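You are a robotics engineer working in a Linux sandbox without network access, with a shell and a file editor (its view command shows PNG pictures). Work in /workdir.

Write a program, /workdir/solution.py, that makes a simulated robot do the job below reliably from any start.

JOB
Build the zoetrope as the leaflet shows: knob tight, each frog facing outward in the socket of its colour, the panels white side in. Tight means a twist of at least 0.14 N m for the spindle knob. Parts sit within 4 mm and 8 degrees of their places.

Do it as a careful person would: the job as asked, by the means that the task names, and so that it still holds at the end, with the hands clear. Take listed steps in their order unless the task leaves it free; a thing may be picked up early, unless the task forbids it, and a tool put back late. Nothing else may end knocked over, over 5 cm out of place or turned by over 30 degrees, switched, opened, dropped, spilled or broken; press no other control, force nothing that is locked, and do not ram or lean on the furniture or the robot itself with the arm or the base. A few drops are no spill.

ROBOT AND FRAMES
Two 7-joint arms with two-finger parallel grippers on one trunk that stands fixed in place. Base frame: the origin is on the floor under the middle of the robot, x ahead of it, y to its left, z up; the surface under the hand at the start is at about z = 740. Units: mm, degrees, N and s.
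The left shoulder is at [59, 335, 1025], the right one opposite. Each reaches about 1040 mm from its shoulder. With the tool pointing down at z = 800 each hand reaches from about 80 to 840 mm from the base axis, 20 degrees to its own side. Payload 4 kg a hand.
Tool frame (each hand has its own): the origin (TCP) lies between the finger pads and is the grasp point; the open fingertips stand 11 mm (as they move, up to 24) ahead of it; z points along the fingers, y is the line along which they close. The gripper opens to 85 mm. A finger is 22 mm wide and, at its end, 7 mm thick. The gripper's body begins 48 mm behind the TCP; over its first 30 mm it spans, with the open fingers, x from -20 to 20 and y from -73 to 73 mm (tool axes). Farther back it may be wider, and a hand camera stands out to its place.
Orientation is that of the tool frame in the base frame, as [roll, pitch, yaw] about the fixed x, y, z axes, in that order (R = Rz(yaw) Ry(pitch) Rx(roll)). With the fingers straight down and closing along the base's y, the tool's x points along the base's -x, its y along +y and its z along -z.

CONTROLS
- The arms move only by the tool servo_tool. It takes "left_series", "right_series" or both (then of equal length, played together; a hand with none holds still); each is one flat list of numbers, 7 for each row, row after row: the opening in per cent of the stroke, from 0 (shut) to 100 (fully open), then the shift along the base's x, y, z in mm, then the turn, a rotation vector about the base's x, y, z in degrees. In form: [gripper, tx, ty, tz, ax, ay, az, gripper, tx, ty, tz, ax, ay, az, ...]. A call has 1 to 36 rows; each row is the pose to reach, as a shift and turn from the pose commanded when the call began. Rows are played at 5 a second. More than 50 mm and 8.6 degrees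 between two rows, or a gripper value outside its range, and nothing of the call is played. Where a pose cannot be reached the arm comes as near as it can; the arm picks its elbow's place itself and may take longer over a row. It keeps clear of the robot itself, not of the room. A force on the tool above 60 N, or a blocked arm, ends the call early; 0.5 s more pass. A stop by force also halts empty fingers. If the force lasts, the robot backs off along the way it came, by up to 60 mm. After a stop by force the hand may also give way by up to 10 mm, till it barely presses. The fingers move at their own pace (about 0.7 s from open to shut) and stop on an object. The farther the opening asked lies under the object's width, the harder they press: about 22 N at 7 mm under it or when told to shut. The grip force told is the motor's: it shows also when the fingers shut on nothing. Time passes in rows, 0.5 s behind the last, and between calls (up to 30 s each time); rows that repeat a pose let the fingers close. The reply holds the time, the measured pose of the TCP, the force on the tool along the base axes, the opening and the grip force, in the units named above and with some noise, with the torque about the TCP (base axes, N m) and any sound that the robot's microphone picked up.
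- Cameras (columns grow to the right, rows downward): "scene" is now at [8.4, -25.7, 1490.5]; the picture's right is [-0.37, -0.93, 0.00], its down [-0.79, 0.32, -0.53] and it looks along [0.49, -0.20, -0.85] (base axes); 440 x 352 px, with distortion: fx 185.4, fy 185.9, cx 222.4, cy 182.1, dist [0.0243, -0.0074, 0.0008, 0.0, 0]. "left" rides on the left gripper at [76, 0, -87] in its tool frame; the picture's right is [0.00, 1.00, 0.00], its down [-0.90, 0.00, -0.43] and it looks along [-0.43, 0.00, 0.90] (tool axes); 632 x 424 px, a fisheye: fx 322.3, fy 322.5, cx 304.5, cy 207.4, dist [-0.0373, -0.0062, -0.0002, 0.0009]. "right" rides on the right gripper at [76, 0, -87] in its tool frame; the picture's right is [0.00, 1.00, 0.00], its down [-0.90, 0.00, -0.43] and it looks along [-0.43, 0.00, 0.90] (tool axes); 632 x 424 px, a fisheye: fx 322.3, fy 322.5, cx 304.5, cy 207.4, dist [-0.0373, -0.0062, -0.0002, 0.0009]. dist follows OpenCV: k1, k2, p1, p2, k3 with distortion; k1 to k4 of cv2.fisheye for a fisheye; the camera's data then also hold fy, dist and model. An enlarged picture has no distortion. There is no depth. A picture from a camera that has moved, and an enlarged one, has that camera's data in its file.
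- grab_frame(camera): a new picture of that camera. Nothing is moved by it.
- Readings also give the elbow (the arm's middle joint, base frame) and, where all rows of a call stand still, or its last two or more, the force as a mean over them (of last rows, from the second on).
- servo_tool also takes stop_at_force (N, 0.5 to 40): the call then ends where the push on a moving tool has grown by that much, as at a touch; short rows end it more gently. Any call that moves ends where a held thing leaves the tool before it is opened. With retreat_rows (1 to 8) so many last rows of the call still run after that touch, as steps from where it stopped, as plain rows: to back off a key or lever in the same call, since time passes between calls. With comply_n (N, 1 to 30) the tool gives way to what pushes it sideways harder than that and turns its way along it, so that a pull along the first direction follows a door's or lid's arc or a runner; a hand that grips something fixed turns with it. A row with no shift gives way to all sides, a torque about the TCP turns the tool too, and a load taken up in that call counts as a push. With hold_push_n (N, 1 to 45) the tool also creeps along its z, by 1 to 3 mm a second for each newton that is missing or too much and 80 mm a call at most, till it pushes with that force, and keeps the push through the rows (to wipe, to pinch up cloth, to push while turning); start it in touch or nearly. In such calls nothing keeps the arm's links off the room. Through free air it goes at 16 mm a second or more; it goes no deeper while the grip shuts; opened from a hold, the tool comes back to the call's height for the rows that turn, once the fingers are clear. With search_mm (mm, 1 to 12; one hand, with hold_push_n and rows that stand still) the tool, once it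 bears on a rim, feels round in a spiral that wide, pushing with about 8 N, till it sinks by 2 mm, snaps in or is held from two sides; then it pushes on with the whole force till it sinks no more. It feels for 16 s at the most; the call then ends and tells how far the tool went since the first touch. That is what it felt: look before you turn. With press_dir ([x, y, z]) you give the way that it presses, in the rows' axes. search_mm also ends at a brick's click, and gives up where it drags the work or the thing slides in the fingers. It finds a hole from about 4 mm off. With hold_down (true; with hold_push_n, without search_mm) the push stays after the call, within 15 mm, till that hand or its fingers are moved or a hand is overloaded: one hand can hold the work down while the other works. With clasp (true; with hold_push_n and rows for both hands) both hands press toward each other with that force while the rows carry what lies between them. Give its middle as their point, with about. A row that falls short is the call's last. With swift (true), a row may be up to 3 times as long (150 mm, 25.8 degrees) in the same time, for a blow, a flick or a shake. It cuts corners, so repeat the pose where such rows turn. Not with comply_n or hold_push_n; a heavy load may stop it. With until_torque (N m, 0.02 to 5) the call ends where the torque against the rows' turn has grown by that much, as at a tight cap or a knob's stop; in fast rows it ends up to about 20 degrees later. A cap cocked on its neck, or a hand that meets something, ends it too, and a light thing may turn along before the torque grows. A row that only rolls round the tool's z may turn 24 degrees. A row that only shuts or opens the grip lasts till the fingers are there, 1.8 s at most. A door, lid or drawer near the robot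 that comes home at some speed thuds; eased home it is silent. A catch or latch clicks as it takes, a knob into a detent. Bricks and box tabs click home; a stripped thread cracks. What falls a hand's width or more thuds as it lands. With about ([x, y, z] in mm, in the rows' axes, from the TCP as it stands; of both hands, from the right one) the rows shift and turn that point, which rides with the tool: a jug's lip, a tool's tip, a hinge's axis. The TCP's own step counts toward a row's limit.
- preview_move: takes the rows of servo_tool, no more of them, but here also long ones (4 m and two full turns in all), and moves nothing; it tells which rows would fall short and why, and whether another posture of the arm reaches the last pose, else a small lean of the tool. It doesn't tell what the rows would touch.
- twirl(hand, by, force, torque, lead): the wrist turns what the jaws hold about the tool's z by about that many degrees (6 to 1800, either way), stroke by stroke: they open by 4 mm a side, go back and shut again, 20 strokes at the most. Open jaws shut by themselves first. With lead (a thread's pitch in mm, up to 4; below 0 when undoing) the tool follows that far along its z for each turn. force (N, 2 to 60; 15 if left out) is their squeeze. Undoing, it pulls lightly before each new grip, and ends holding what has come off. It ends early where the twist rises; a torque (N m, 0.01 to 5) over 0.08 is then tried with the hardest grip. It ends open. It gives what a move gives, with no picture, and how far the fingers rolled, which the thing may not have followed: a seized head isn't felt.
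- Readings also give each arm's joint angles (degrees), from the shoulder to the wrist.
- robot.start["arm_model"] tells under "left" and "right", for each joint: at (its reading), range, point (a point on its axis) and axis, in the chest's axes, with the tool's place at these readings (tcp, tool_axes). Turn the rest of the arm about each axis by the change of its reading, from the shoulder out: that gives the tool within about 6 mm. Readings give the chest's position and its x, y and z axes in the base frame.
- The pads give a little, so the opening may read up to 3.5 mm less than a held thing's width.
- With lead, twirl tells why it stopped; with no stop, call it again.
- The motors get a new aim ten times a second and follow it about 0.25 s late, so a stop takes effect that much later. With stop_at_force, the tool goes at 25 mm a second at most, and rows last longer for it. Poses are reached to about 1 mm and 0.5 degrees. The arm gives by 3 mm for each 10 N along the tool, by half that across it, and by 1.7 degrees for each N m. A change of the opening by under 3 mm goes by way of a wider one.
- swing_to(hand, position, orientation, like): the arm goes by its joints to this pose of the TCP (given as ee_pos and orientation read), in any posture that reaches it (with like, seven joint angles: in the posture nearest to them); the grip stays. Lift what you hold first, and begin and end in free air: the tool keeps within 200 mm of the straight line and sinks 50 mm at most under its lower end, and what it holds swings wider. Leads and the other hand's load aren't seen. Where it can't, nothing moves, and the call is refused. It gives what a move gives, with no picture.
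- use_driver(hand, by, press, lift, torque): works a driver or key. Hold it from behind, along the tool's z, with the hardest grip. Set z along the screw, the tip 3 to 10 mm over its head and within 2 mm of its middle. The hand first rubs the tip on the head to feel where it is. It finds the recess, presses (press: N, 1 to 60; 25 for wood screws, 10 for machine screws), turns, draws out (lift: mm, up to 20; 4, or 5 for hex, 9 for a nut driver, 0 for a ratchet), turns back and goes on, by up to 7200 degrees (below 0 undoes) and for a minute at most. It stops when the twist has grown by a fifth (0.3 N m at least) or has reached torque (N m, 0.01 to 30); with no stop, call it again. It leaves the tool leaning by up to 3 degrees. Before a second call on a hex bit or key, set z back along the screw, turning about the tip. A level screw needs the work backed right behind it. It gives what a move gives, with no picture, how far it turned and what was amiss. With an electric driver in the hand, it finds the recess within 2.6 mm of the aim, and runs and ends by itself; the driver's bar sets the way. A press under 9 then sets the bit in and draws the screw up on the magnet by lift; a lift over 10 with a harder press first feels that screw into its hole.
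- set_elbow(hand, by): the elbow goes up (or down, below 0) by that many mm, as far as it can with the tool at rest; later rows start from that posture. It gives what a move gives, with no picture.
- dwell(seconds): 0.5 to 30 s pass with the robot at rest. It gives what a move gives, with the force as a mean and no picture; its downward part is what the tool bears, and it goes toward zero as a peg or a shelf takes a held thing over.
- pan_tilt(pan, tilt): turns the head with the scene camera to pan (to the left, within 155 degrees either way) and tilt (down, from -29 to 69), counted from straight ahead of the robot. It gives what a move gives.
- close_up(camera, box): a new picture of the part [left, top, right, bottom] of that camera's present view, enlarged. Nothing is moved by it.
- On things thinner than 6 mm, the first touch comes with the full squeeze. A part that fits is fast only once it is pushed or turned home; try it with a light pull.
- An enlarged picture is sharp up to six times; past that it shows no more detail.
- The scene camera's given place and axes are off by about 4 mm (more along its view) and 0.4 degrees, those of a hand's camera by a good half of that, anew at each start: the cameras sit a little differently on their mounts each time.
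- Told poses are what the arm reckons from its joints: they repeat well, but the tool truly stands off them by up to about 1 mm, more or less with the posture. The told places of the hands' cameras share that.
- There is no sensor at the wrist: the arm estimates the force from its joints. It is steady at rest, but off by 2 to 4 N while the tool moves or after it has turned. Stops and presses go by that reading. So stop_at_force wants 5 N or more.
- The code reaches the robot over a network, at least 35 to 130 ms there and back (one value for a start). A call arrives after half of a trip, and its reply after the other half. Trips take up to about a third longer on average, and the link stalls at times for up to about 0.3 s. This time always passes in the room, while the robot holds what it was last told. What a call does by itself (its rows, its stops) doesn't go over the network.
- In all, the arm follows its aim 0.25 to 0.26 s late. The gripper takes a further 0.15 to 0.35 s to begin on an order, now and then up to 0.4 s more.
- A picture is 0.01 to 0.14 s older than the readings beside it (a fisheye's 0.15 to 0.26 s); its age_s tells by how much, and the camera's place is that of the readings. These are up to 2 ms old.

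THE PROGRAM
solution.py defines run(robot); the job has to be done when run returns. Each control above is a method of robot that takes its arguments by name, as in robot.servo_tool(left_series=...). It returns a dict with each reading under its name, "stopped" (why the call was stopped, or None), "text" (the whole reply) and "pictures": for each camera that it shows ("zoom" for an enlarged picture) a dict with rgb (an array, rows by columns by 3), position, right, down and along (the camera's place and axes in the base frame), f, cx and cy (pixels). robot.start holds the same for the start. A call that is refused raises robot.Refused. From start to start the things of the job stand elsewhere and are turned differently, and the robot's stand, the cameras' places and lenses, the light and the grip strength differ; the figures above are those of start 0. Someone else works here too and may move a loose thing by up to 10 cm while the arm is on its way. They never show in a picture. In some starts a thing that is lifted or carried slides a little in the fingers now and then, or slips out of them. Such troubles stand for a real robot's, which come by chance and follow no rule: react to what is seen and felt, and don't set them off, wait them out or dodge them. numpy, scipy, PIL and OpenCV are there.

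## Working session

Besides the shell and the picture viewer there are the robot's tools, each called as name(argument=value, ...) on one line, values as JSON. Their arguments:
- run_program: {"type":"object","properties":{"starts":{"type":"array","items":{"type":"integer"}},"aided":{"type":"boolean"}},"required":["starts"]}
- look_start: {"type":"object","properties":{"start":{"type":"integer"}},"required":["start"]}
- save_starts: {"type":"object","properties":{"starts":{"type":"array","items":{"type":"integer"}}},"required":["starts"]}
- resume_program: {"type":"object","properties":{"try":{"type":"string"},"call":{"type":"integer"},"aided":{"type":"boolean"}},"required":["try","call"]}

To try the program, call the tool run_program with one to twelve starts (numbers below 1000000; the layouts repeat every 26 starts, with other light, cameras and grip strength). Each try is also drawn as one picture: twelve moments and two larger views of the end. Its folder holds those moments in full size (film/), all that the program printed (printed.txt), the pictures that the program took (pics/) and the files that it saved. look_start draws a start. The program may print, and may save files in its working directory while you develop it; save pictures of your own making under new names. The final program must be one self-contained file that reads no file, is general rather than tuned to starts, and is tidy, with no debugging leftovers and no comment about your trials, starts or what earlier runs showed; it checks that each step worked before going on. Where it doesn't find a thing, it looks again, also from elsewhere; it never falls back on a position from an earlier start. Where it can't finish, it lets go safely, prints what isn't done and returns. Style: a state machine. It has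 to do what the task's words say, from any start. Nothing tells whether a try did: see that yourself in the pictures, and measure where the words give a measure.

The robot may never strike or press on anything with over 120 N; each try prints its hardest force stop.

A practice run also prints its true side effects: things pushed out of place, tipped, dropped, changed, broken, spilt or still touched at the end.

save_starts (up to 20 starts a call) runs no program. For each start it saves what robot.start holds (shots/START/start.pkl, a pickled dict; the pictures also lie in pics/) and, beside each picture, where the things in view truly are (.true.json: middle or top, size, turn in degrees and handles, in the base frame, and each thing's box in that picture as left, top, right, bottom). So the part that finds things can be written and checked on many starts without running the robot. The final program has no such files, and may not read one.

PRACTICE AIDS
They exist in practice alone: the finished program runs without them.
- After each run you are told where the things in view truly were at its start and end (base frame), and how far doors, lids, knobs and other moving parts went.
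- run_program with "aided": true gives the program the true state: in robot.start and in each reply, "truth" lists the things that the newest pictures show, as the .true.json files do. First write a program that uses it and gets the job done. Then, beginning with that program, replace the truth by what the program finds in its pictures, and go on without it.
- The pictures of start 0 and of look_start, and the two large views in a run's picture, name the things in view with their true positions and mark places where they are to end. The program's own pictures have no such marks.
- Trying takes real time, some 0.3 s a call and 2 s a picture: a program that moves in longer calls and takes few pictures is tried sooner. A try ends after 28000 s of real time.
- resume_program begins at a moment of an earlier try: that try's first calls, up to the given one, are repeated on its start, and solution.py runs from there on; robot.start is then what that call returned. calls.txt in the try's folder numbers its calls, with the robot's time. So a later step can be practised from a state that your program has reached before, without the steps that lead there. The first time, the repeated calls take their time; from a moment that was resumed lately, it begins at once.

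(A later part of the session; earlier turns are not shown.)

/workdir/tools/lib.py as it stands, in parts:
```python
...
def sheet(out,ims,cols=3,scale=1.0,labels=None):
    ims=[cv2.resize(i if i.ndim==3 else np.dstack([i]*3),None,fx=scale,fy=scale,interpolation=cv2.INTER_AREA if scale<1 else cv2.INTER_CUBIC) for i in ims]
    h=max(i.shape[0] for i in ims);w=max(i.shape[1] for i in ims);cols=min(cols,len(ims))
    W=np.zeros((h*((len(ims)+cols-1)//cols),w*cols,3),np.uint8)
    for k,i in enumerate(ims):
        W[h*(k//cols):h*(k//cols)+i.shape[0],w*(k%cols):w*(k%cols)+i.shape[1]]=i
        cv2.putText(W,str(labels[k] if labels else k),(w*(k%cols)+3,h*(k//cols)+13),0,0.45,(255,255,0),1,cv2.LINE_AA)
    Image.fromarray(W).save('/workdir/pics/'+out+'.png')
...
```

View /workdir/runs/027_start119/film.png

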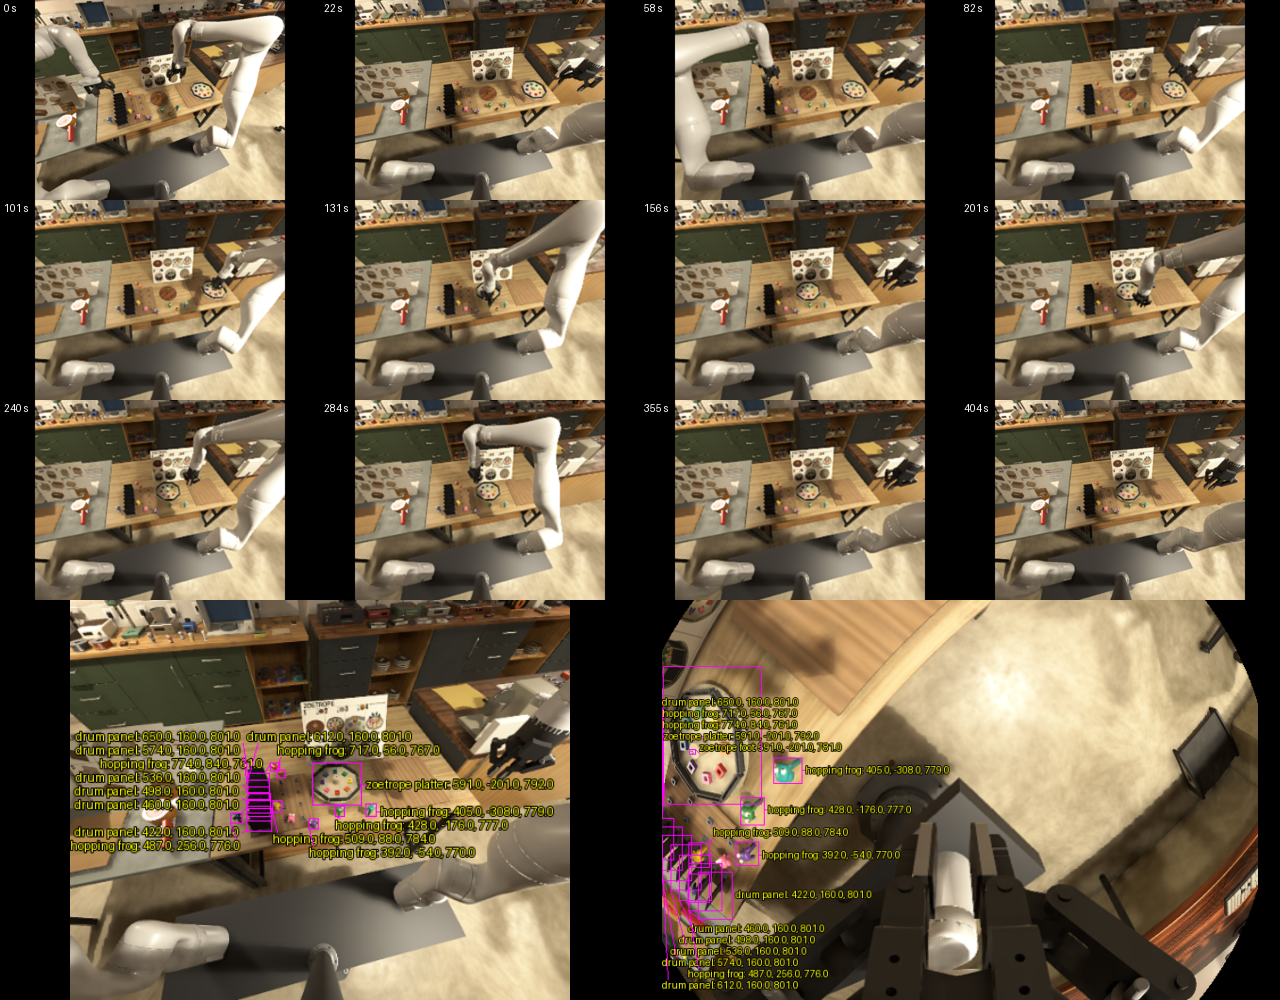

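```bash
cd /workdir/tools; cat > shw.py <<'E'
"""shw.py RUN START N... : sheet of raw zoom pictures"""
from lib import *
d='/workdir/runs/%03d_start%d/pics/'%(int(sys.argv[1]),int(sys.argv[2]))
ims=[np.array(Image.open(d+'%03d_zoom.png'%int(n)).convert('RGB')) for n in sys.argv[3:]]
sheet('a',ims,int(os.environ.get('C',4)),float(os.environ.get('S',.6)),sys.argv[3:])
E
python3 shw.py 27 119 84 91 114 116 119 121 126 135; cat ../runs/027_start119/printed.txt | head -30
```

```text
carry: the right arm stopped in row 7 (right hand): the held thing left the tool; the commanded pose is now the measured one
pick: the fingers shut to 14 mm, which is not the knob
locate: the knob is not where it was
search: the knob is nowhere to be seen
search: the knob is nowhere to be seen
search: the knob is nowhere to be seen
Not done: knob, red frog, orange frog, yellow frog, green frog, teal frog, blue frog, purple frog, pink frog, panel 1, panel 2, panel 3, panel 4, panel 5, panel 6, panel 7, panel 8.
```

View /workdir/pics/a.png

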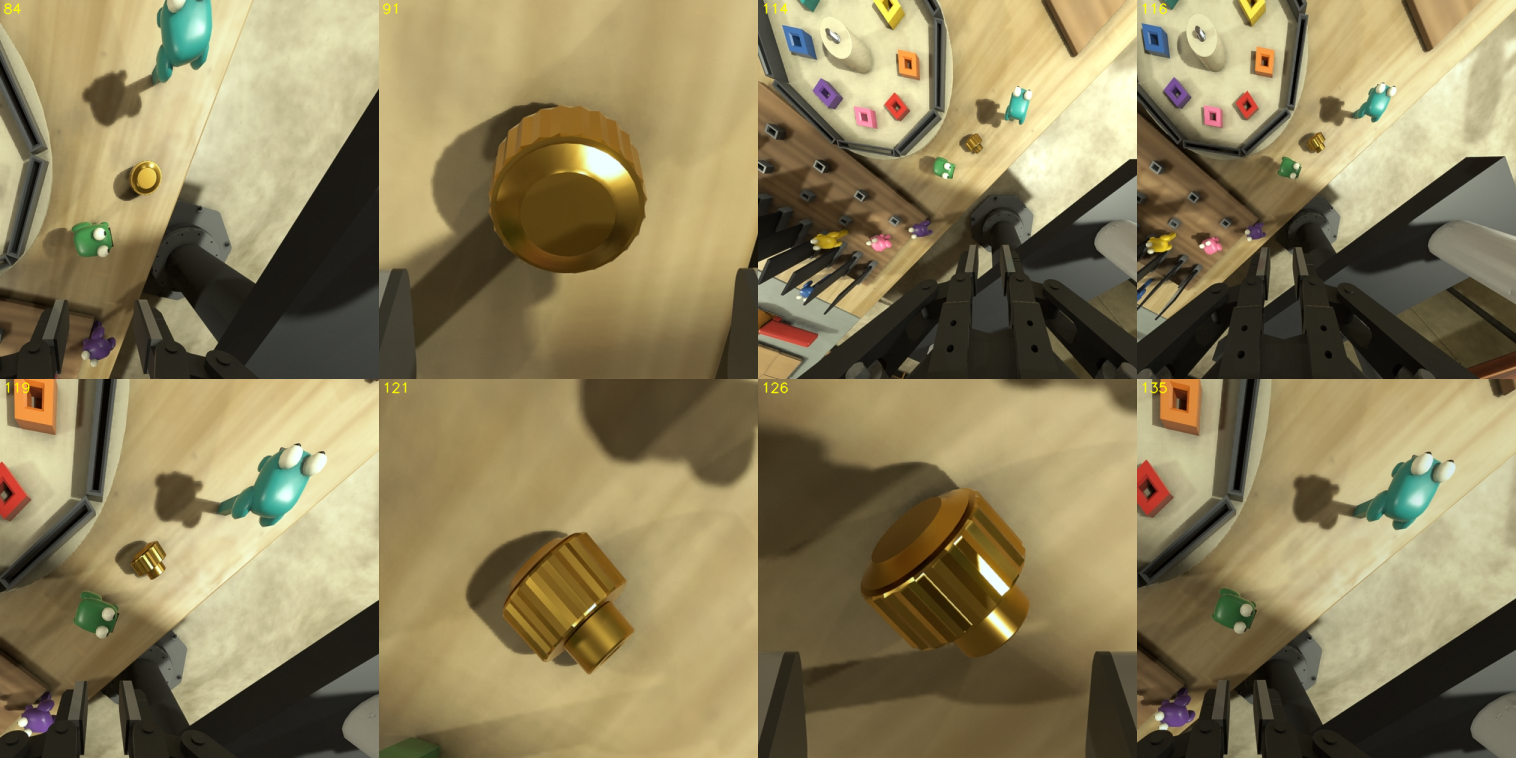

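```bash
cd /workdir/tools; ls ../runs/027_start124/pics | grep zoom.png | sed 's/_zoom.png//' | sort -n | tail -190 | tr '\n' ' '
```

```text
689 692 694 699 701 705 707 711 713 716 718 722 724 729 731 735 737 740 741 742 743 744 745 746 747 750 752 756 758 761 763 768 770 774 776 779 781 785 787 791 793 796 799 804 806 812 822 823 825 826 834 835 841 843 849 857 858 860 861 869 870 873 875 879 887 888 890 891 899 901 904 906 910 918 919 921 922 930 931 934 936 940 948 949 951 952 960 961 964 966 971 979 980 982 983 991 992 996 998 1002 1011 1012 1014 1015 1023 1024 1029 1031 1034 1035 1036 1037 1038 1039 1040 1041 1044 1046 1049 1051 1054 1056 1059 1061 1064 1066 1069 1071 1077 1079 1083 1085 1089 1091 1095 1097 1102 1104 1107 1108 1109 1110 1111 1112 1113 1114 1117 1119 1122 1124 1128 1130 1133 1135 1138 1140 1143 1145 1149 1151 1154 1156 1160 1161 1162 1163 1164 1165 1166 1167 1170 1172 1178 1180 1183 1185 1189 1191 1195 1197 1201 1203 1206 1208 1212 1214 1221 1223 1227 1229 
```

```bash
cd /workdir; cat src/40_vision.py
```

```text
# --------------------------------------------------------------------------
# Finding things in pictures
# --------------------------------------------------------------------------

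NOTHING = Fit(None, 0.0)


def best_fit(fits):
    return max(fits, key=lambda fit: fit.merit, default=NOTHING)


def distinct(poses, count, distance, angle):
    """The first so many poses that differ from each other by this distance or this angle."""
    chosen = []
    for pose in poses:
        if all(np.greater(pose.gap(other), (distance, angle)).any() for other in chosen):
            chosen.append(pose)
        if len(chosen) == count:
            break
    return chosen


def mount_error(view, tool, width):
    """The hand camera's offset from its told place, from how it sees the open fingers."""
    view.pose = view.told
    edges = np.concatenate([finger_edges(side, width) for side in (-1, 1)])
    tip, inner = tip_ahead(width), width / 2
    outline = np.array([(11, 6.5, -6), (11, 6.5, -10), (9.7, 4.5, -1.65), (9.7, 2, -1.65), (4, 0, 0), (-2, 0, 0),
                        (-11, 0, -8), (-11, 0, -14), (-11, 0, -20)]) + (0, inner, tip)
    core = np.array([4.0, inner, tip - 18])
    shifts = block(*[np.arange(-7.5, 7.6, 0.75)] * 3)
    brightness = np.log(view.smooth.sum(2) + 30)
    contrast = 0
    for side in (-1, 1):
        at = view.project(tool(outline * (1, side, 1) + shifts[:, None]))
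        inward = 2.5 * unit(view.project(tool(core * (1, side, 1) + shifts[:, None])) - at)
        step = view.sample(at - inward, brightness) - view.sample(at + inward, brightness)
        contrast = contrast + np.minimum(abs(step), 0.4).sum(1)
    starts = distinct((tool @ Pose(p=shift) for shift in shifts[np.argsort(-contrast)]), 12, 2.0, 1.0)
    prior = (0.01, 0.01, 0.01, 0.6, 0.6, 0.6)
    seen, share = best_fit(fit_pose([view], lambda *_: edges, start, (1.2, 0.8, 0.6), prior) for start in starts)
    return Fit(view.told.inv() @ tool @ seen.inv() @ view.told, share)


def find_fixture(view, thing, xs, ys, yaws):
    """Where on the table, within these ranges, a thing that stands flat is."""
    pose = hunt([view], thing.lines, block(np.arange(*xs, 5.0), np.arange(*ys, 5.0), [TABLE]), yaws)[0]
    return fit_pose([view], thing.edges, pose, (5, 3, 1.5), LEVEL if len(yaws) > 1 else ROUND)


def wood_like(view, sample, others):
    """The mask of pixels whose tint is nearer to that at the sample points than to those at the others."""
    tint = cv2.GaussianBlur(view.tints, (0, 0), 2.0)
    known = [np.median(view.sample(view.project(points), tint), 0) for points in [sample, *others]] + [(0, 0)]
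    return np.argmin([np.linalg.norm(tint - value, axis=2) for value in known], 0) == 0


SOCKET_TOPS = np.array([socket(rectangle(8.3, 8.3, 11, 2, 2)[:, 0]) for socket in Platter.SOCKETS])


def socket_merit(view, pose):
    """How much of the sockets' tops has the right colour, if the platter has this pose."""
    return np.mean([view.sample(at, coloured(view, colour)) * view.shows(at)
                    for colour, at in zip(COLOURS, view.project(pose(SOCKET_TOPS)))])


def find_platter(view, height, near=None):
    """The rough pose of a platter that stands level at this height, from the ring of coloured sockets."""
    masks = [coloured(view, colour) for colour in COLOURS]
    seeds = [] if near is None else [(np.r_[near[:2], height], np.zeros(3))]
    for mask, top in zip(masks, SOCKET_TOPS):
        seeds += [(blob.place, top.mean(0)) for blob in blobs(view, mask, height + top[0, 2], 60)[:8]]
    if not seeds:
        return NOTHING
    places, anchors = np.array(seeds).transpose(1, 0, 2)
    blur = 1.5 * view.scale(places[0])
    masks = [cv2.GaussianBlur(mask.astype(np.float32), (0, 0), min(blur, 8.0)) for mask in masks]
    best = NOTHING
    for yaw in np.arange(0, 360, 1.5):
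        spin = Pose.upright((0, 0, 0), yaw)
        centres = places - spin(anchors)
        merit = np.mean([view.sample(at, mask) * view.shows(at) for mask, at in zip(
            masks, view.project(centres[None, :, None] + spin(SOCKET_TOPS)[:, None]))], (0, 2))
        if merit.max() > best.merit:
            best = Fit(spin.shifted(centres[merit.argmax()]), merit.max())
    return best


def lean_platter(views, pose):
    """A rough pose of the platter, shifted and tilted until its sockets are at the patches of their colours."""
    middles = np.array([socket(UP * 7) for socket in Platter.SOCKETS])
    seen = []
    for view, (colour, middle) in itertools.product(views, zip(COLOURS, middles)):
        patches = [centroid(blob.mask) for blob in blobs(view, coloured(view, colour), pose(middle)[2], 250)]
        seen += [(view, middle, patch, view.scale(pose(middle))) for patch in patches
                 if norm(view.on_level(patch, pose(middle)[2]) - pose(middle)) < 30]

    def residuals(step):
        nudged = pose.nudged(step)
        return np.ravel([(view.project(nudged(middle)) - patch) / scale for view, middle, patch, scale in seen])

    if len(seen) < 6:
        return pose
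    return pose.nudged(solve(residuals, solve(residuals, np.zeros(6), 6, 10.0, FREE), 8, 2.0, FREE))


class Sighting:
    """A frog in one view: what speaks, pixel by pixel, for its skin and for its eyes.

    lookalikes are convex bodies of the frog's colour, given in the base frame.
    """

    RADIUS, COARSE = 72.0, 0.6

    def __init__(self, view, frog, point, lookalikes):
        self.frog, self.lookalikes = frog, lookalikes
        self.scale = float(np.clip(view.scale(point), 1.5, 4.0))
        self.view = view = view.around(point, self.RADIUS, self.scale)
        shown = view.shows(view.grid, 0)
        self.telling = view.without(lookalikes).blind == 0
        own = cv2.morphologyEx(coloured(view, *frog.tints) * shown, cv2.MORPH_OPEN, disc(1.2 * self.scale))
        skin = (own * np.where(self.telling, 1.0, 0.3)).astype(np.float32)
        self.mask = own * main_patch(cv2.dilate(own, disc(4 * self.scale)), skin, 35 * self.scale)
        self.skin = skin * self.mask
        self.area = (self.mask * self.telling).sum() / self.scale ** 2
        self.centre = centroid(self.skin)
        self.purity = (self.skin * coloured(view, frog.colour)).sum() / (self.skin.sum() + 1)

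        pallor = view.smooth.min(2)
        pale = pallor > 1.25 * cv2.morphologyEx(pallor, cv2.MORPH_OPEN, disc(13 * self.scale)) + 12
        pale &= coloured(view, "plain") > 0
        filled = cv2.morphologyEx(self.mask, cv2.MORPH_CLOSE, disc(3 * self.scale))
        brightness = view.smooth.max(2)
        unknown = pale | (filled > 0) | (coloured(view, *COLOURS) > 0) | (brightness < 30)
        for_skin = np.select([self.mask > 0, (brightness > 248) & ~pale, unknown], [self.skin, 0.0, -0.2], -1.0)
        for_eyes = np.select([pale, self.mask > 0], [1.5, -1.0], -0.4)
        self.evidence = np.dstack([np.zeros(pale.shape), for_skin, for_eyes]).astype(np.float32)
        self.evidence[~shown] = 0

    def sketch_merits(self, turns, places):
        """How well the frog's balls cover the evidence at each of many poses."""
        body, shrink = self.frog.body, self.COARSE / self.scale
        evidence = cv2.resize(self.evidence, None, fx=shrink, fy=shrink, interpolation=cv2.INTER_AREA)
        centres = body[:, :3] @ turns.transpose(0, 2, 1) + places[:, None]
        pixels = np.round(((self.view.project(centres) + 0.5) * shrink - 0.5) * 16).astype(int).tolist()
        radii = np.round((body[:, 3] * self.COARSE - 0.3) * 16).astype(int).tolist()
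        orders = np.argsort(-(centres @ self.view.pose.R[:, 2] - 0.5 * body[:, 3]), 1).tolist()
        merits = []
        for at, order in zip(pixels, orders):
            sketch = np.zeros(evidence.shape[:2] + (1,), np.uint8)
            for k in order:
                cv2.circle(sketch, at[k], radii[k], 1 + (k >= len(body) - 2), -1, cv2.LINE_8, 4)
            merits.append(np.take_along_axis(evidence, sketch, 2).sum())
        return np.array(merits) / self.COARSE ** 2 / (self.area + 100)

    def merit(self, pose):
        """How well the frog at this pose covers the evidence; about 1 at best."""
        frog, view = self.frog, self.view
        image = np.zeros(self.mask.shape + (1,), np.uint8)
        for cloud in frog.skin:
            Outline(cloud, pose, view).fill(image)
        eyes = np.concatenate(frog.eyes)
        for pixel in view.project(pose(eyes[~frog.behind_trunk(eyes, pose.inv()(view.pose.p))])):
            cv2.circle(image, np.round(pixel).astype(int).tolist(), round(0.6 * self.scale), 2, -1)
        to_explain = self.skin[self.telling | (image[..., 0] > 0)].sum() + (image == 2).sum()
        return np.take_along_axis(self.evidence, image, 2).sum() / (to_explain + 1.0) * min(1.0, 0.6 + self.purity)


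def refine_frog(sightings, pose, reaches, prior, frame=None, strictness=0.0):
    """Fits a frog to the outline of its colour, then to the edges; strictness is the weight of these in the merit."""
    frog, lookalikes = sightings[0].frog, sightings[0].lookalikes
    masks, views = zip(*((seen.view.showing(seen.mask), seen.view) for seen in sightings))
    pose, _ = fit_pose(masks, functools.partial(frog.skin_edges, lookalikes=lookalikes), pose, reaches, prior, frame)
    pose, share = fit_pose(views, functools.partial(frog.edges, lookalikes=lookalikes), pose, (1.5, 0.8), prior, frame)
    return Fit(pose, np.mean([seen.merit(pose) for seen in sightings]) + strictness * (share - 0.85))


STANDING_TURNS = np.array([turn(UP * yaw) for yaw in range(0, 360, 10)])
FALLEN_TURNS = np.array([turn(unit(np.cross(UP, axis)) * angle_between(UP, axis)) @ turn(UP * roll)
                         for axis in globe(130) if axis[2] < 0.85 for roll in range(0, 360, 30)])


def find_frog(sightings, ground=None):
    """The pose of a frog, however it stands or lies. With one sighting only, it is taken to rest on the ground."""
    if min(seen.area for seen in sightings) < 60:
        return NOTHING
    frog = sightings[0].frog
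    weights = frog.body[:-2, 3] ** 2
    middle = weights @ frog.body[:-2, :3] / weights.sum()

    def best_of(turns, count, prior):
        if len(sightings) > 1:
            centres = meeting_point([seen.view for seen in sightings], [seen.centre for seen in sightings])
        else:
            heights = ((middle - frog.body[:, :3]) @ turns[:, 2].T + frog.body[:, 3:]).max(0)
            centres = sightings[0].view.on_level(sightings[0].centre, ground + heights)
        places = centres - turns @ middle
        merits = sum(seen.sketch_merits(turns, places) for seen in sightings)
        starts = distinct((Pose(turns[k], places[k]) for k in np.argsort(-merits)), count, np.inf, 38)
        return best_fit(refine_frog(sightings, pose, (6, 4, 2.5), prior) for pose in starts)

    standing = best_of(STANDING_TURNS, 3, STANDING if len(sightings) > 1 else LEVEL)
    if standing.merit > 0.8:
        return standing
    prior = FREE if len(sightings) > 1 else STIFF
    fallen = best_of(FALLEN_TURNS, 6, prior)
    for angle in (22, 12):
        starts = [fallen.pose.swung(axis * angle, middle) for axis in (EX, -EX, EY, -EY, UP, -UP)]
        fallen = best_fit([fallen] + [refine_frog(sightings, pose, (4, 3, 2), prior) for pose in starts])
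    return fallen if fallen.merit > standing.merit + 0.05 else standing


KNOB_TURNS = [turn(UP * yaw) @ turn(EX * tilt) for yaw in range(0, 360, 30) for tilt in (60, 90)]


def knob_likeness(view, knob, pose):
    """Whether a knob at this pose would be of brass, with a dark bore and an even cap; 1 at best."""
    brass = view.sample(view.project(pose(knob.middle + 11 * globe(90))), coloured(view, "brass")).mean()
    above = unit(pose.inv()(view.pose.p))[2]
    inner, outer = (view.sample(view.project(pose(arc(radius, knob.HEIGHT * (above > 0), 24)[:, 0]))).sum(1)
                    for radius in (2.0, 5.8))
    bore = np.percentile(inner, 25) < 0.45 * np.median(outer)
    return min(1.0, 0.4 + 2 * brass) * (1.0 if abs(above) < 0.5 or bore == (above < 0) else 0.5)


def knob_views(views, point):
    return [view.around(point, 45, float(np.clip(view.scale(point), 2.0, 4.0))) for view in views]


def brass_patch(view, point):
    """The mask of the patch of brass near a point, with its highlights filled."""
    scale = view.scale(point)
    mask = cv2.morphologyEx(coloured(view, "brass"), cv2.MORPH_OPEN, disc(1.2 * scale))
    mask = cv2.morphologyEx(mask, cv2.MORPH_CLOSE, disc(9 * scale))
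    return mask * main_patch(mask, mask, 25 * scale)


def refine_knob(views, masks, knob, pose, prior, frame=None):
    """Fits the knob to the outlines of these masks, if any, then to the edges."""
    if masks:
        pose, _ = fit_pose([view.showing(mask) for view, mask in zip(views, masks)], knob.outline, pose, (4, 3, 2),
                           prior, frame)
    pose, share = fit_pose(views, knob.edges, pose, (1, 0.8) if masks else (2, 1.5, 1), prior, frame, tolerance=0.5)
    return Fit(pose, share * np.mean([knob_likeness(view, knob, pose) for view in views]))


def find_knob(views, knob, point, ground=None):
    """The pose of the knob seen near a point. With one view only, it is taken to rest on the ground."""
    views, near = knob_views(views, point), np.arange(-24, 25, 1.5)
    masks = [brass_patch(view, point) for view in views]

    def at(axes, pixels):
        turned = Pose(axes, -axes @ knob.middle)
        if ground is None:
            return turned.shifted(meeting_point(views, pixels))
        return turned.shifted(views[0].on_level(pixels[0], ground - knob.lowest(turned)))

    def middle(view, axes):
        turned = Pose(axes, -axes @ knob.middle)
        edges = placed(turned, knob.edges(turned.shifted(point), view))
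        return view.project(hunt([view], edges, point + block(near, near, [0]) @ view.pose.R.T, [0])[0].p)

    def on_end(axes):
        return refine_knob(views, [], knob, at(axes, [middle(view, axes) for view in views]),
                           (0, 0, 0.1, 30, 30, 30) if ground is None else ROUND)

    def on_side(axes):
        return refine_knob(views, masks, knob, at(axes, [centroid(mask) for mask in masks]),
                           (FREE if ground is None else STIFF)[:5] + (30,))

    def rank(fit):
        drawn = [view.drawn([fit.pose(cloud) for cloud in knob.clouds]) for view in views]
        return fit.merit + 2 * np.mean([(a & b).sum() / ((a | b).sum() + 1) for a, b in zip(drawn, masks)])

    standing = on_end(np.eye(3))
    if standing.merit > 0.8:
        return standing
    fallen = max([on_end(turn(EX * 180)), *map(on_side, KNOB_TURNS)], key=rank)
    return fallen if rank(fallen) > rank(standing) + 0.15 else standing


def face_brightness(views, pose, side, heights=range(40, 81, 10)):
    """How bright one side of a panel is at these heights, in the view that shows it best; None if none shows it."""
    view = max(views, key=lambda view: side * unit(pose.inv()(view.pose.p) - Panel.middle)[0])
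    pixels = view.project(pose(block([2 * side], range(-30, 31, 6), heights)))
    pixels = pixels[view.shows(pixels)]
    if side * unit(pose.inv()(view.pose.p) - Panel.middle)[0] < 0.08 or not len(pixels):
        return None
    return float(np.median(view.sample(pixels).min(1)) / view.pale)


def white_side_first(views, pose):
    """The pose of a panel, turned so that its x looks out of the side that is white."""
    front, back = (face_brightness(views, pose, side) for side in (1, -1))
    if (Panel.DARK if front is None else front) >= (Panel.DARK if back is None else back):
        return pose
    return pose @ Pose.upright((0, 0, 0), 180)


def band_contrast(views, pose):
    """How much brighter a panel's white side is at its top than at its foot; 1 if they do not both show."""
    foot, top = (face_brightness(views, pose, 1, np.add(middle, (-3, 0, 3))) for middle in (9, 91))
    return 1.0 if None in (foot, top) else (top + 0.05) / (foot + 0.05)


def right_way_up(views, pose):
    """The pose of a panel, white side first, and upended if that side shows its black band at the top."""
    pose = white_side_first(views, pose)
    return Panel.upended(pose) if band_contrast(views, pose) < 0.7 else pose


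def panel_likeness(views, pose):
    """How much of a panel at this pose would be black or white as it should; less if little of its face shows."""
    right = shown = 0.0
    for view in views:
        facing = unit(pose.inv()(view.pose.p) - Panel.middle)[0]
        points = block([2 * np.sign(facing)], range(-32, 33, 8), range(5, 95, 8))
        pixels = view.project(pose(points))
        weights = view.shows(pixels) * min(1.0, abs(facing) / 0.5) / len(points)
        pale = view.sample(pixels).max(1) > Panel.DARK * view.pale
        grey = abs(view.sample(pixels, view.tints)).max(1) < 0.22
        right += weights @ (grey & (pale == ((facing > 0) & (points[:, 2] > Panel.BAND))))
        shown += weights.sum()
    return right / max(shown, 0.7)


def refine_panel(views, panel, pose, reaches, prior=FREE, frame=None):
    """Fits a panel to the edges in the views. Where it is seen edge on, no other edge may cross it."""
    pose, merit = fit_pose(views, panel.edges, pose, reaches, prior, frame)
    for view in views:
        corners = panel.profile(pose.inv()(view.pose.p))
        if len(corners):
            start, end = view.project(pose(np.maximum(corners[[0, -1]], (-np.inf, -np.inf, panel.sunk(pose)))))
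            pixels = np.linspace(start, end, 10 + int(min(norm(end - start), 999)))[4:-4]
            logs = np.log(view.sample(pixels[view.shows(pixels)]) + 25)
            merit -= min(0.3, np.maximum(np.linalg.norm(np.diff(logs, axis=0), axis=1) - 0.1, 0).sum() / 2)
    return Fit(pose, merit)


def corners(view):
    """Where two long straight edges meet in a view: the ray there, and a ray to a point on either edge."""
    logs = np.clip(80 * np.log(view.smooth.mean(2) / 12 + 1), 0, 255).astype(np.uint8)
    lines = cv2.createLineSegmentDetector().detect(logs)[0]
    lines = np.zeros((0, 2, 2)) if lines is None else lines.reshape(-1, 2, 2).astype(float)
    scale, found = view.scale(view.pose(UP * 280)), []
    lines = [line for line in lines if norm(line[1] - line[0]) > 14 * scale and view.shows(line.mean(0)[None])[0]]
    ends = lines + [line[::-1] for line in lines]
    for (a, far_a), (b, far_b) in itertools.permutations(ends, 2):
        sides = np.array([unit(far_a - a), unit(far_b - b)]) if abs(a - b).max() < 16 * scale else np.zeros((2, 2))
        if np.linalg.det(sides) > 0.3:
            corner = a + sides[0] * np.linalg.solve(sides.T, b - a)[0]
            found.append(view.rays(np.array([corner, far_a, far_b])))
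    return found


def panel_poses(views):
    """The poses that a panel could have at each right-angled corner that both views show."""
    eyes = np.array([view.pose.p for view in views])
    for rays in map(np.array, itertools.product(*map(corners, views))):
        ranges, miss = np.linalg.lstsq(rays[:, 0].T * (1, -1), eyes[1] - eyes[0], rcond=None)[:2]
        if miss.sum() > 9 or not 120 < ranges[0] < 450:
            continue
        planes = unit(np.cross(rays[:, :1], rays[:, 1:]))
        sure = np.linalg.norm(np.cross(*planes), axis=1).argmax()
        first = unit(np.cross(*planes[:, sure]))
        second = unit(np.cross(first, planes[0, 1 - sure]))
        if abs(second @ planes[1, 1 - sure]) < 0.05:
            sides = [side * np.sign(np.cross(rays[0, 0], side) @ planes[0, k])
                     for side, k in ((first, sure), (second, 1 - sure))]
            for y, z in (sides, sides[::-1]):
                yield Pose(np.c_[np.cross(y, z), y, z], eyes[0] + ranges[0] * rays[0, 0] + Panel.HALF * y)


def likeliest_panel(views, fits):
    def likelihood(fit):
        return fit.merit * panel_likeness(views, fit.pose) * min(1.0, band_contrast(views, fit.pose))

    return max(fits, key=likelihood)


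def find_panel(views, panel, pose):
    """A panel near a rough pose; where its band does not show, its upper end is taken for its top."""
    views = [view.around(pose(panel.middle), 100, min(3.0, view.scale(pose(panel.middle)))) for view in views]
    pose = right_way_up(views, pose if pose.tilt < 90 else panel.upended(pose))
    pose, _ = refine_panel(views, panel, pose, (7, 5, 3))
    starts = pose, pose.swung(180 * EX, panel.WHITE[:, 0].mean(0))
    return likeliest_panel(views, (refine_panel(views, panel, start, (4, 2, 1)) for start in starts))


def panel_in_fingers(views, panel, pose, tool):
    """A panel that a tool took at about this pose, however it has slid and turned between the fingers."""
    frame, near = Pose(tool.R @ turn(90 * EX), pose(panel.middle)), range(-36, 37, 4)
    coarse, inside = [view.around(frame.p, 110, 0.8) for view in views], frame.inv() @ pose
    starts = hunt(coarse, placed(inside, panel.lines), block(near, near, [0]), range(-90, 90, 4), frame)
    return likeliest_panel(views, (find_panel(views, panel, start @ inside) for start in distinct(starts, 8, 8, 6)))


Doubt = namedtuple("Doubt", "prior starts margin")


def doubt(prior, x=(0,), y=(0,), z=(0,), pitch=(0,), margin=0.03):
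    """How a part may be off its expected pose.

    prior tells how firmly it is held there. It is fitted from each offset in
    turn, and a farther one must be better by the margin.
    """
    starts = np.array(list(itertools.product(x, y, z, [0], pitch, [0])), float)
    return Doubt(prior, sorted(starts, key=norm), margin)


# In the axes of a tool that points down.
IN_HAND = doubt((2.5, 1.5, 0.4, 1.0, 0.3, 1.0), z=(0, 5, -5, 10, 15), pitch=range(-12, 13, 3))
BY_THE_HIPS = IN_HAND._replace(prior=(0.4, 1.5, 0.4, 1.0, 0.3, 1.0))
AT_REST = doubt((0.1, 0.1, 4.0, 2.0, 2.0, 0.3), x=(0, -2.5, 2.5), y=(0, -2.5, 2.5))
SEATED = doubt((1.5, 1.5, 0.3, 0.5, 0.5, 0.1), x=(0, -2.5, 2.5), z=(0, -5, -10, -15), margin=0.12)
MEASURED = doubt((1.5, 1.5, 1.5, 2.0, 2.0, 0.5))
ON_SPINDLE = doubt((0, 0, 1, 30, 30, 0), x=range(-4, 5, 2), y=range(-4, 5, 2))
LOOSE = doubt(FREE, x=(0, -2.5, 2.5), y=(0, -2.5, 2.5), z=(0, -5, 5))
OFFERED = doubt((0.3, 0.3, 0.3, 0.1, 0.1, 0.1), x=(0, -4, 4), y=(0, -4, 4))
ASKEW = Doubt((0.1,) * 6, sorted(np.random.default_rng(1).normal(0, (3, 1.5, 4, 5, 18, 3), (36, 6)), key=norm), 0.02)


def refit(refine, pose, frame, how):
    """The best that refine makes of a pose from the offsets of a doubt, in this frame; nearer ones are preferred."""
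    best = Fit(pose, 0.0)
    for start in how.starts:
        there = frame.nudged(start)
        fit = refine(there @ frame.inv() @ pose, prior=how.prior, frame=there)
        best = fit if fit.merit > best.merit + how.margin else best
        if best.merit > 0.92:
            break
    return best
```

```bash
cd /workdir/tools; python3 shw.py 27 124 1029 1031 1077 1079 1083 1085 1227 1229
```

```text
(no output)
```

View /workdir/pics/a.png

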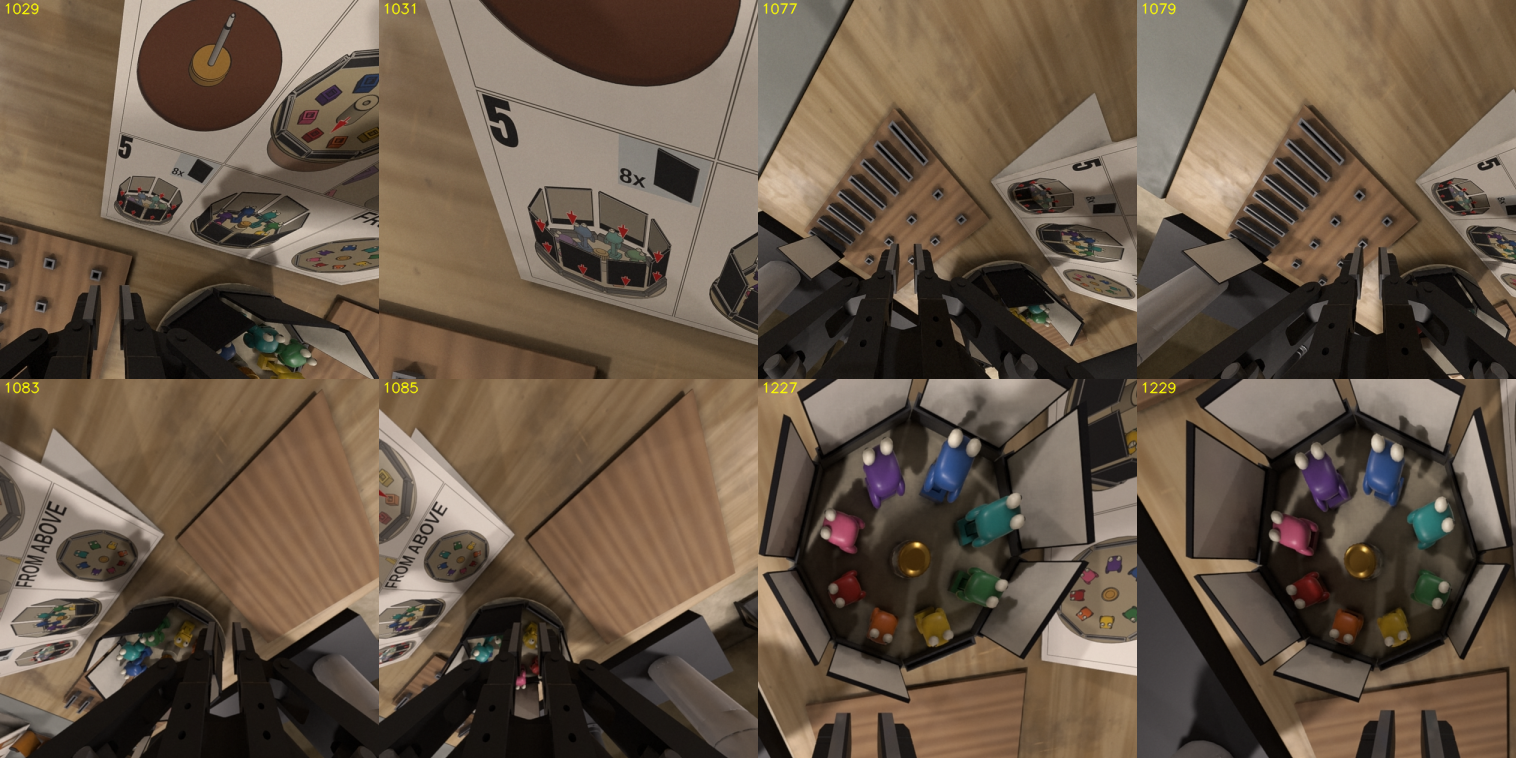

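```bash
cd /workdir/tools; ls ../runs/027_start124/pics | grep zoom.png | sed 's/_zoom.png//' | sort -n | tail -240 | head -60| tr '\n' ' '; cat lib.py; cat ../runs/027_start124/pics/1044_zoom.json; sed -n 1,469p ../src/10_geometry.py | grep -n "^def \|^class \|    def " | tr '\n' ';'
```

```text
574 576 581 583 586 589 593 595 598 600 601 604 605 606 607 608 609 610 611 614 616 620 622 625 627 630 632 635 637 640 643 648 650 654 656 659 661 666 668 671 672 673 674 675 676 677 678 681 683 687 689 692 694 699 701 705 707 711 713 716 import glob,json,sys,os,pickle,time
for _f in sorted(glob.glob('/workdir/src/*.py')): exec(compile(open(_f).read(),_f,'exec'))
from PIL import Image
np.set_printoptions(precision=2,suppress=True,linewidth=170)
def loadpic(f):
    d=json.load(open(f[:-4]+'.json'));d['rgb']=np.array(Image.open(f).convert('RGB'));return d
def rundir(n): return glob.glob('/workdir/runs/%03d_*'%n)[0]
def zooms(n): return sorted(glob.glob(rundir(n)+'/pics/*zoom.png'),key=lambda f:int(os.path.basename(f).split('_')[0]))
def draw(view,pts,im=None,col=(0,255,0),r=1):
    im=view.rgb.copy() if im is None else im
    for u in view.project(np.asarray(pts).reshape(-1,3)):
        if np.abs(u).max()<5000: cv2.circle(im,tuple(int(v) for v in np.round(u*16)),int(16*r),col,-1,cv2.LINE_AA,4)
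    return im
def sheet(out,ims,cols=3,scale=1.0,labels=None):
    ims=[cv2.resize(i if i.ndim==3 else np.dstack([i]*3),None,fx=scale,fy=scale,interpolation=cv2.INTER_AREA if scale<1 else cv2.INTER_CUBIC) for i in ims]
    h=max(i.shape[0] for i in ims);w=max(i.shape[1] for i in ims);cols=min(cols,len(ims))
    W=np.zeros((h*((len(ims)+cols-1)//cols),w*cols,3),np.uint8)
    for k,i in enumerate(ims):
        W[h*(k//cols):h*(k//cols)+i.shape[0],w*(k%cols):w*(k%cols)+i.shape[1]]=i
        cv2.putText(W,str(labels[k] if labels else k),(w*(k%cols)+3,h*(k//cols)+13),0,0.45,(255,255,0),1,cv2.LINE_AA)
    Image.fromarray(W).save('/workdir/pics/'+out+'.png')
def dataset(n=14):
    for d in sorted(glob.glob('/workdir/runs/%03d_*'%n)):
        Z=sorted(glob.glob(d+'/pics/*zoom.png'));D=pickle.load(open(d+'/data.pkl','rb'));D['dir']=d;D['start']=int(d.split('start')[1]);D['Z']=Z
        D['view']=lambda i,D=D:View(loadpic(D['Z'][i]),Pose(*D['cal'][D['log'][i][1]][:2]) if D['log'][i][1]!='scene' else Pose())
        yield D
HT={43:0,53:1,65:2,75:3,79:4,72:5,60:6,48:7}
def allviews(): return pickle.load(open('/tmp/views.pkl','rb'))
def V(d): return View({**d['pic'],'rgb':np.array(Image.open(d['file']).convert('RGB'))},Pose(*d['err']))
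def TOOL(d): return Pose(Rotation.from_euler('xyz',d['tool'][0],degrees=True).as_matrix(),d['tool'][1])
{"position": [234.6, 223.6, 1050.2], "right": [-0.2628, -0.9648, 0.0102], "down": [-0.8694, 0.2413, 0.4313], "along": [-0.4185, 0.1044, -0.9022], "f": 243.1, "cx": 373.6, "cy": 380.5, "age_s": 0.244}8:def unit(v):;13:def norm(v):;17:def wrap(angle, period=360.0):;21:def heading(v):;25:def level(angle):;30:def angle_between(a, b):;34:def turn(vector):;39:def turn_vector(matrix):;43:class Pose:;46:    def __init__(self, R=None, p=(0, 0, 0)):;51:    def upright(p, yaw=0.0):;54:    def __matmul__(self, other):;57:    def __call__(self, points):;60:    def inv(self):;63:    def shifted(self, by):;67:    def nudged(self, step):;71:    def swung(self, vector, pivot):;75:    def gap(self, other):;80:    def yaw(self):;84:    def tilt(self):;88:def told_camera(picture):;93:class View:;96:    def __init__(self, picture, mount_error=Pose(), cast=(1.0, 1.0, 1.0)):;109:    def grid(self):;113:    def pale(self):;118:    def tints(self):;123:    def _spread(self, angle):;132:    def project(self, points):;138:    def rays(self, pixels):;149:    def on_level(self, pixels, z):;154:    def scale(self, point):;159:    def shows(self, pixels, margin=3):;163:    def sample(self, pixels, image=None):;172:    def showing(self, mask):;178:    def drawn(self, clouds):;187:    def without(self, clouds):;193:    def around(self, point, radius, scale):;204:def redrawn(views, right, along, focal, centre, size):;221:def meeting_point(views, pixels):;227:def segment(a, b, count, trim=0.12):;234:def rectangle(half_x, half_y, z, count_x, count_y):;240:def arc(radius, z, count, middle=0.0, span=360.0):;246:def placed(pose, edges):;250:def globe(count):;257:def ball(centre, radius):;261:def lump(centre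, radii, count, power=2.0):;267:def block(xs, ys, zs):;271:class Outline:;274:    def __init__(self, cloud, pose, view):;279:    def covers(self, pixels, margin=0.0):;284:    def edges(self, spacing):;293:    def fill(self, image, value=1):;297:def silhouette(clouds, pose, view, spacing, screens=()):;313:def find_edges(view, edges, reach, floor=2.5):;337:def solve(residuals, start, rounds=4, soft=None, prior=None):;353:def fit_edges(views, model, start, reach, prior, tolerance):;365:    def residuals(values):;385:def fit_pose(views, edges, pose, reaches, prior=FREE, frame=None, tolerance=0.3):;403:def edge_field(view):;411:def hunt(views, lines, places, yaws, frame=Pose()):;426:def solid(xs, ys, zs, rounding=0.0, frame=Pose()):;432:def post(radius, low, high):;436:def moved(pose, solids):;441:def distances(solids, points):;447:    def corner(a, b):;453:def balls(xs, ys, zs, radius):;455:    def spread(low, high):;463:def clearance(solids, body, pose, enough=40.0):;
```

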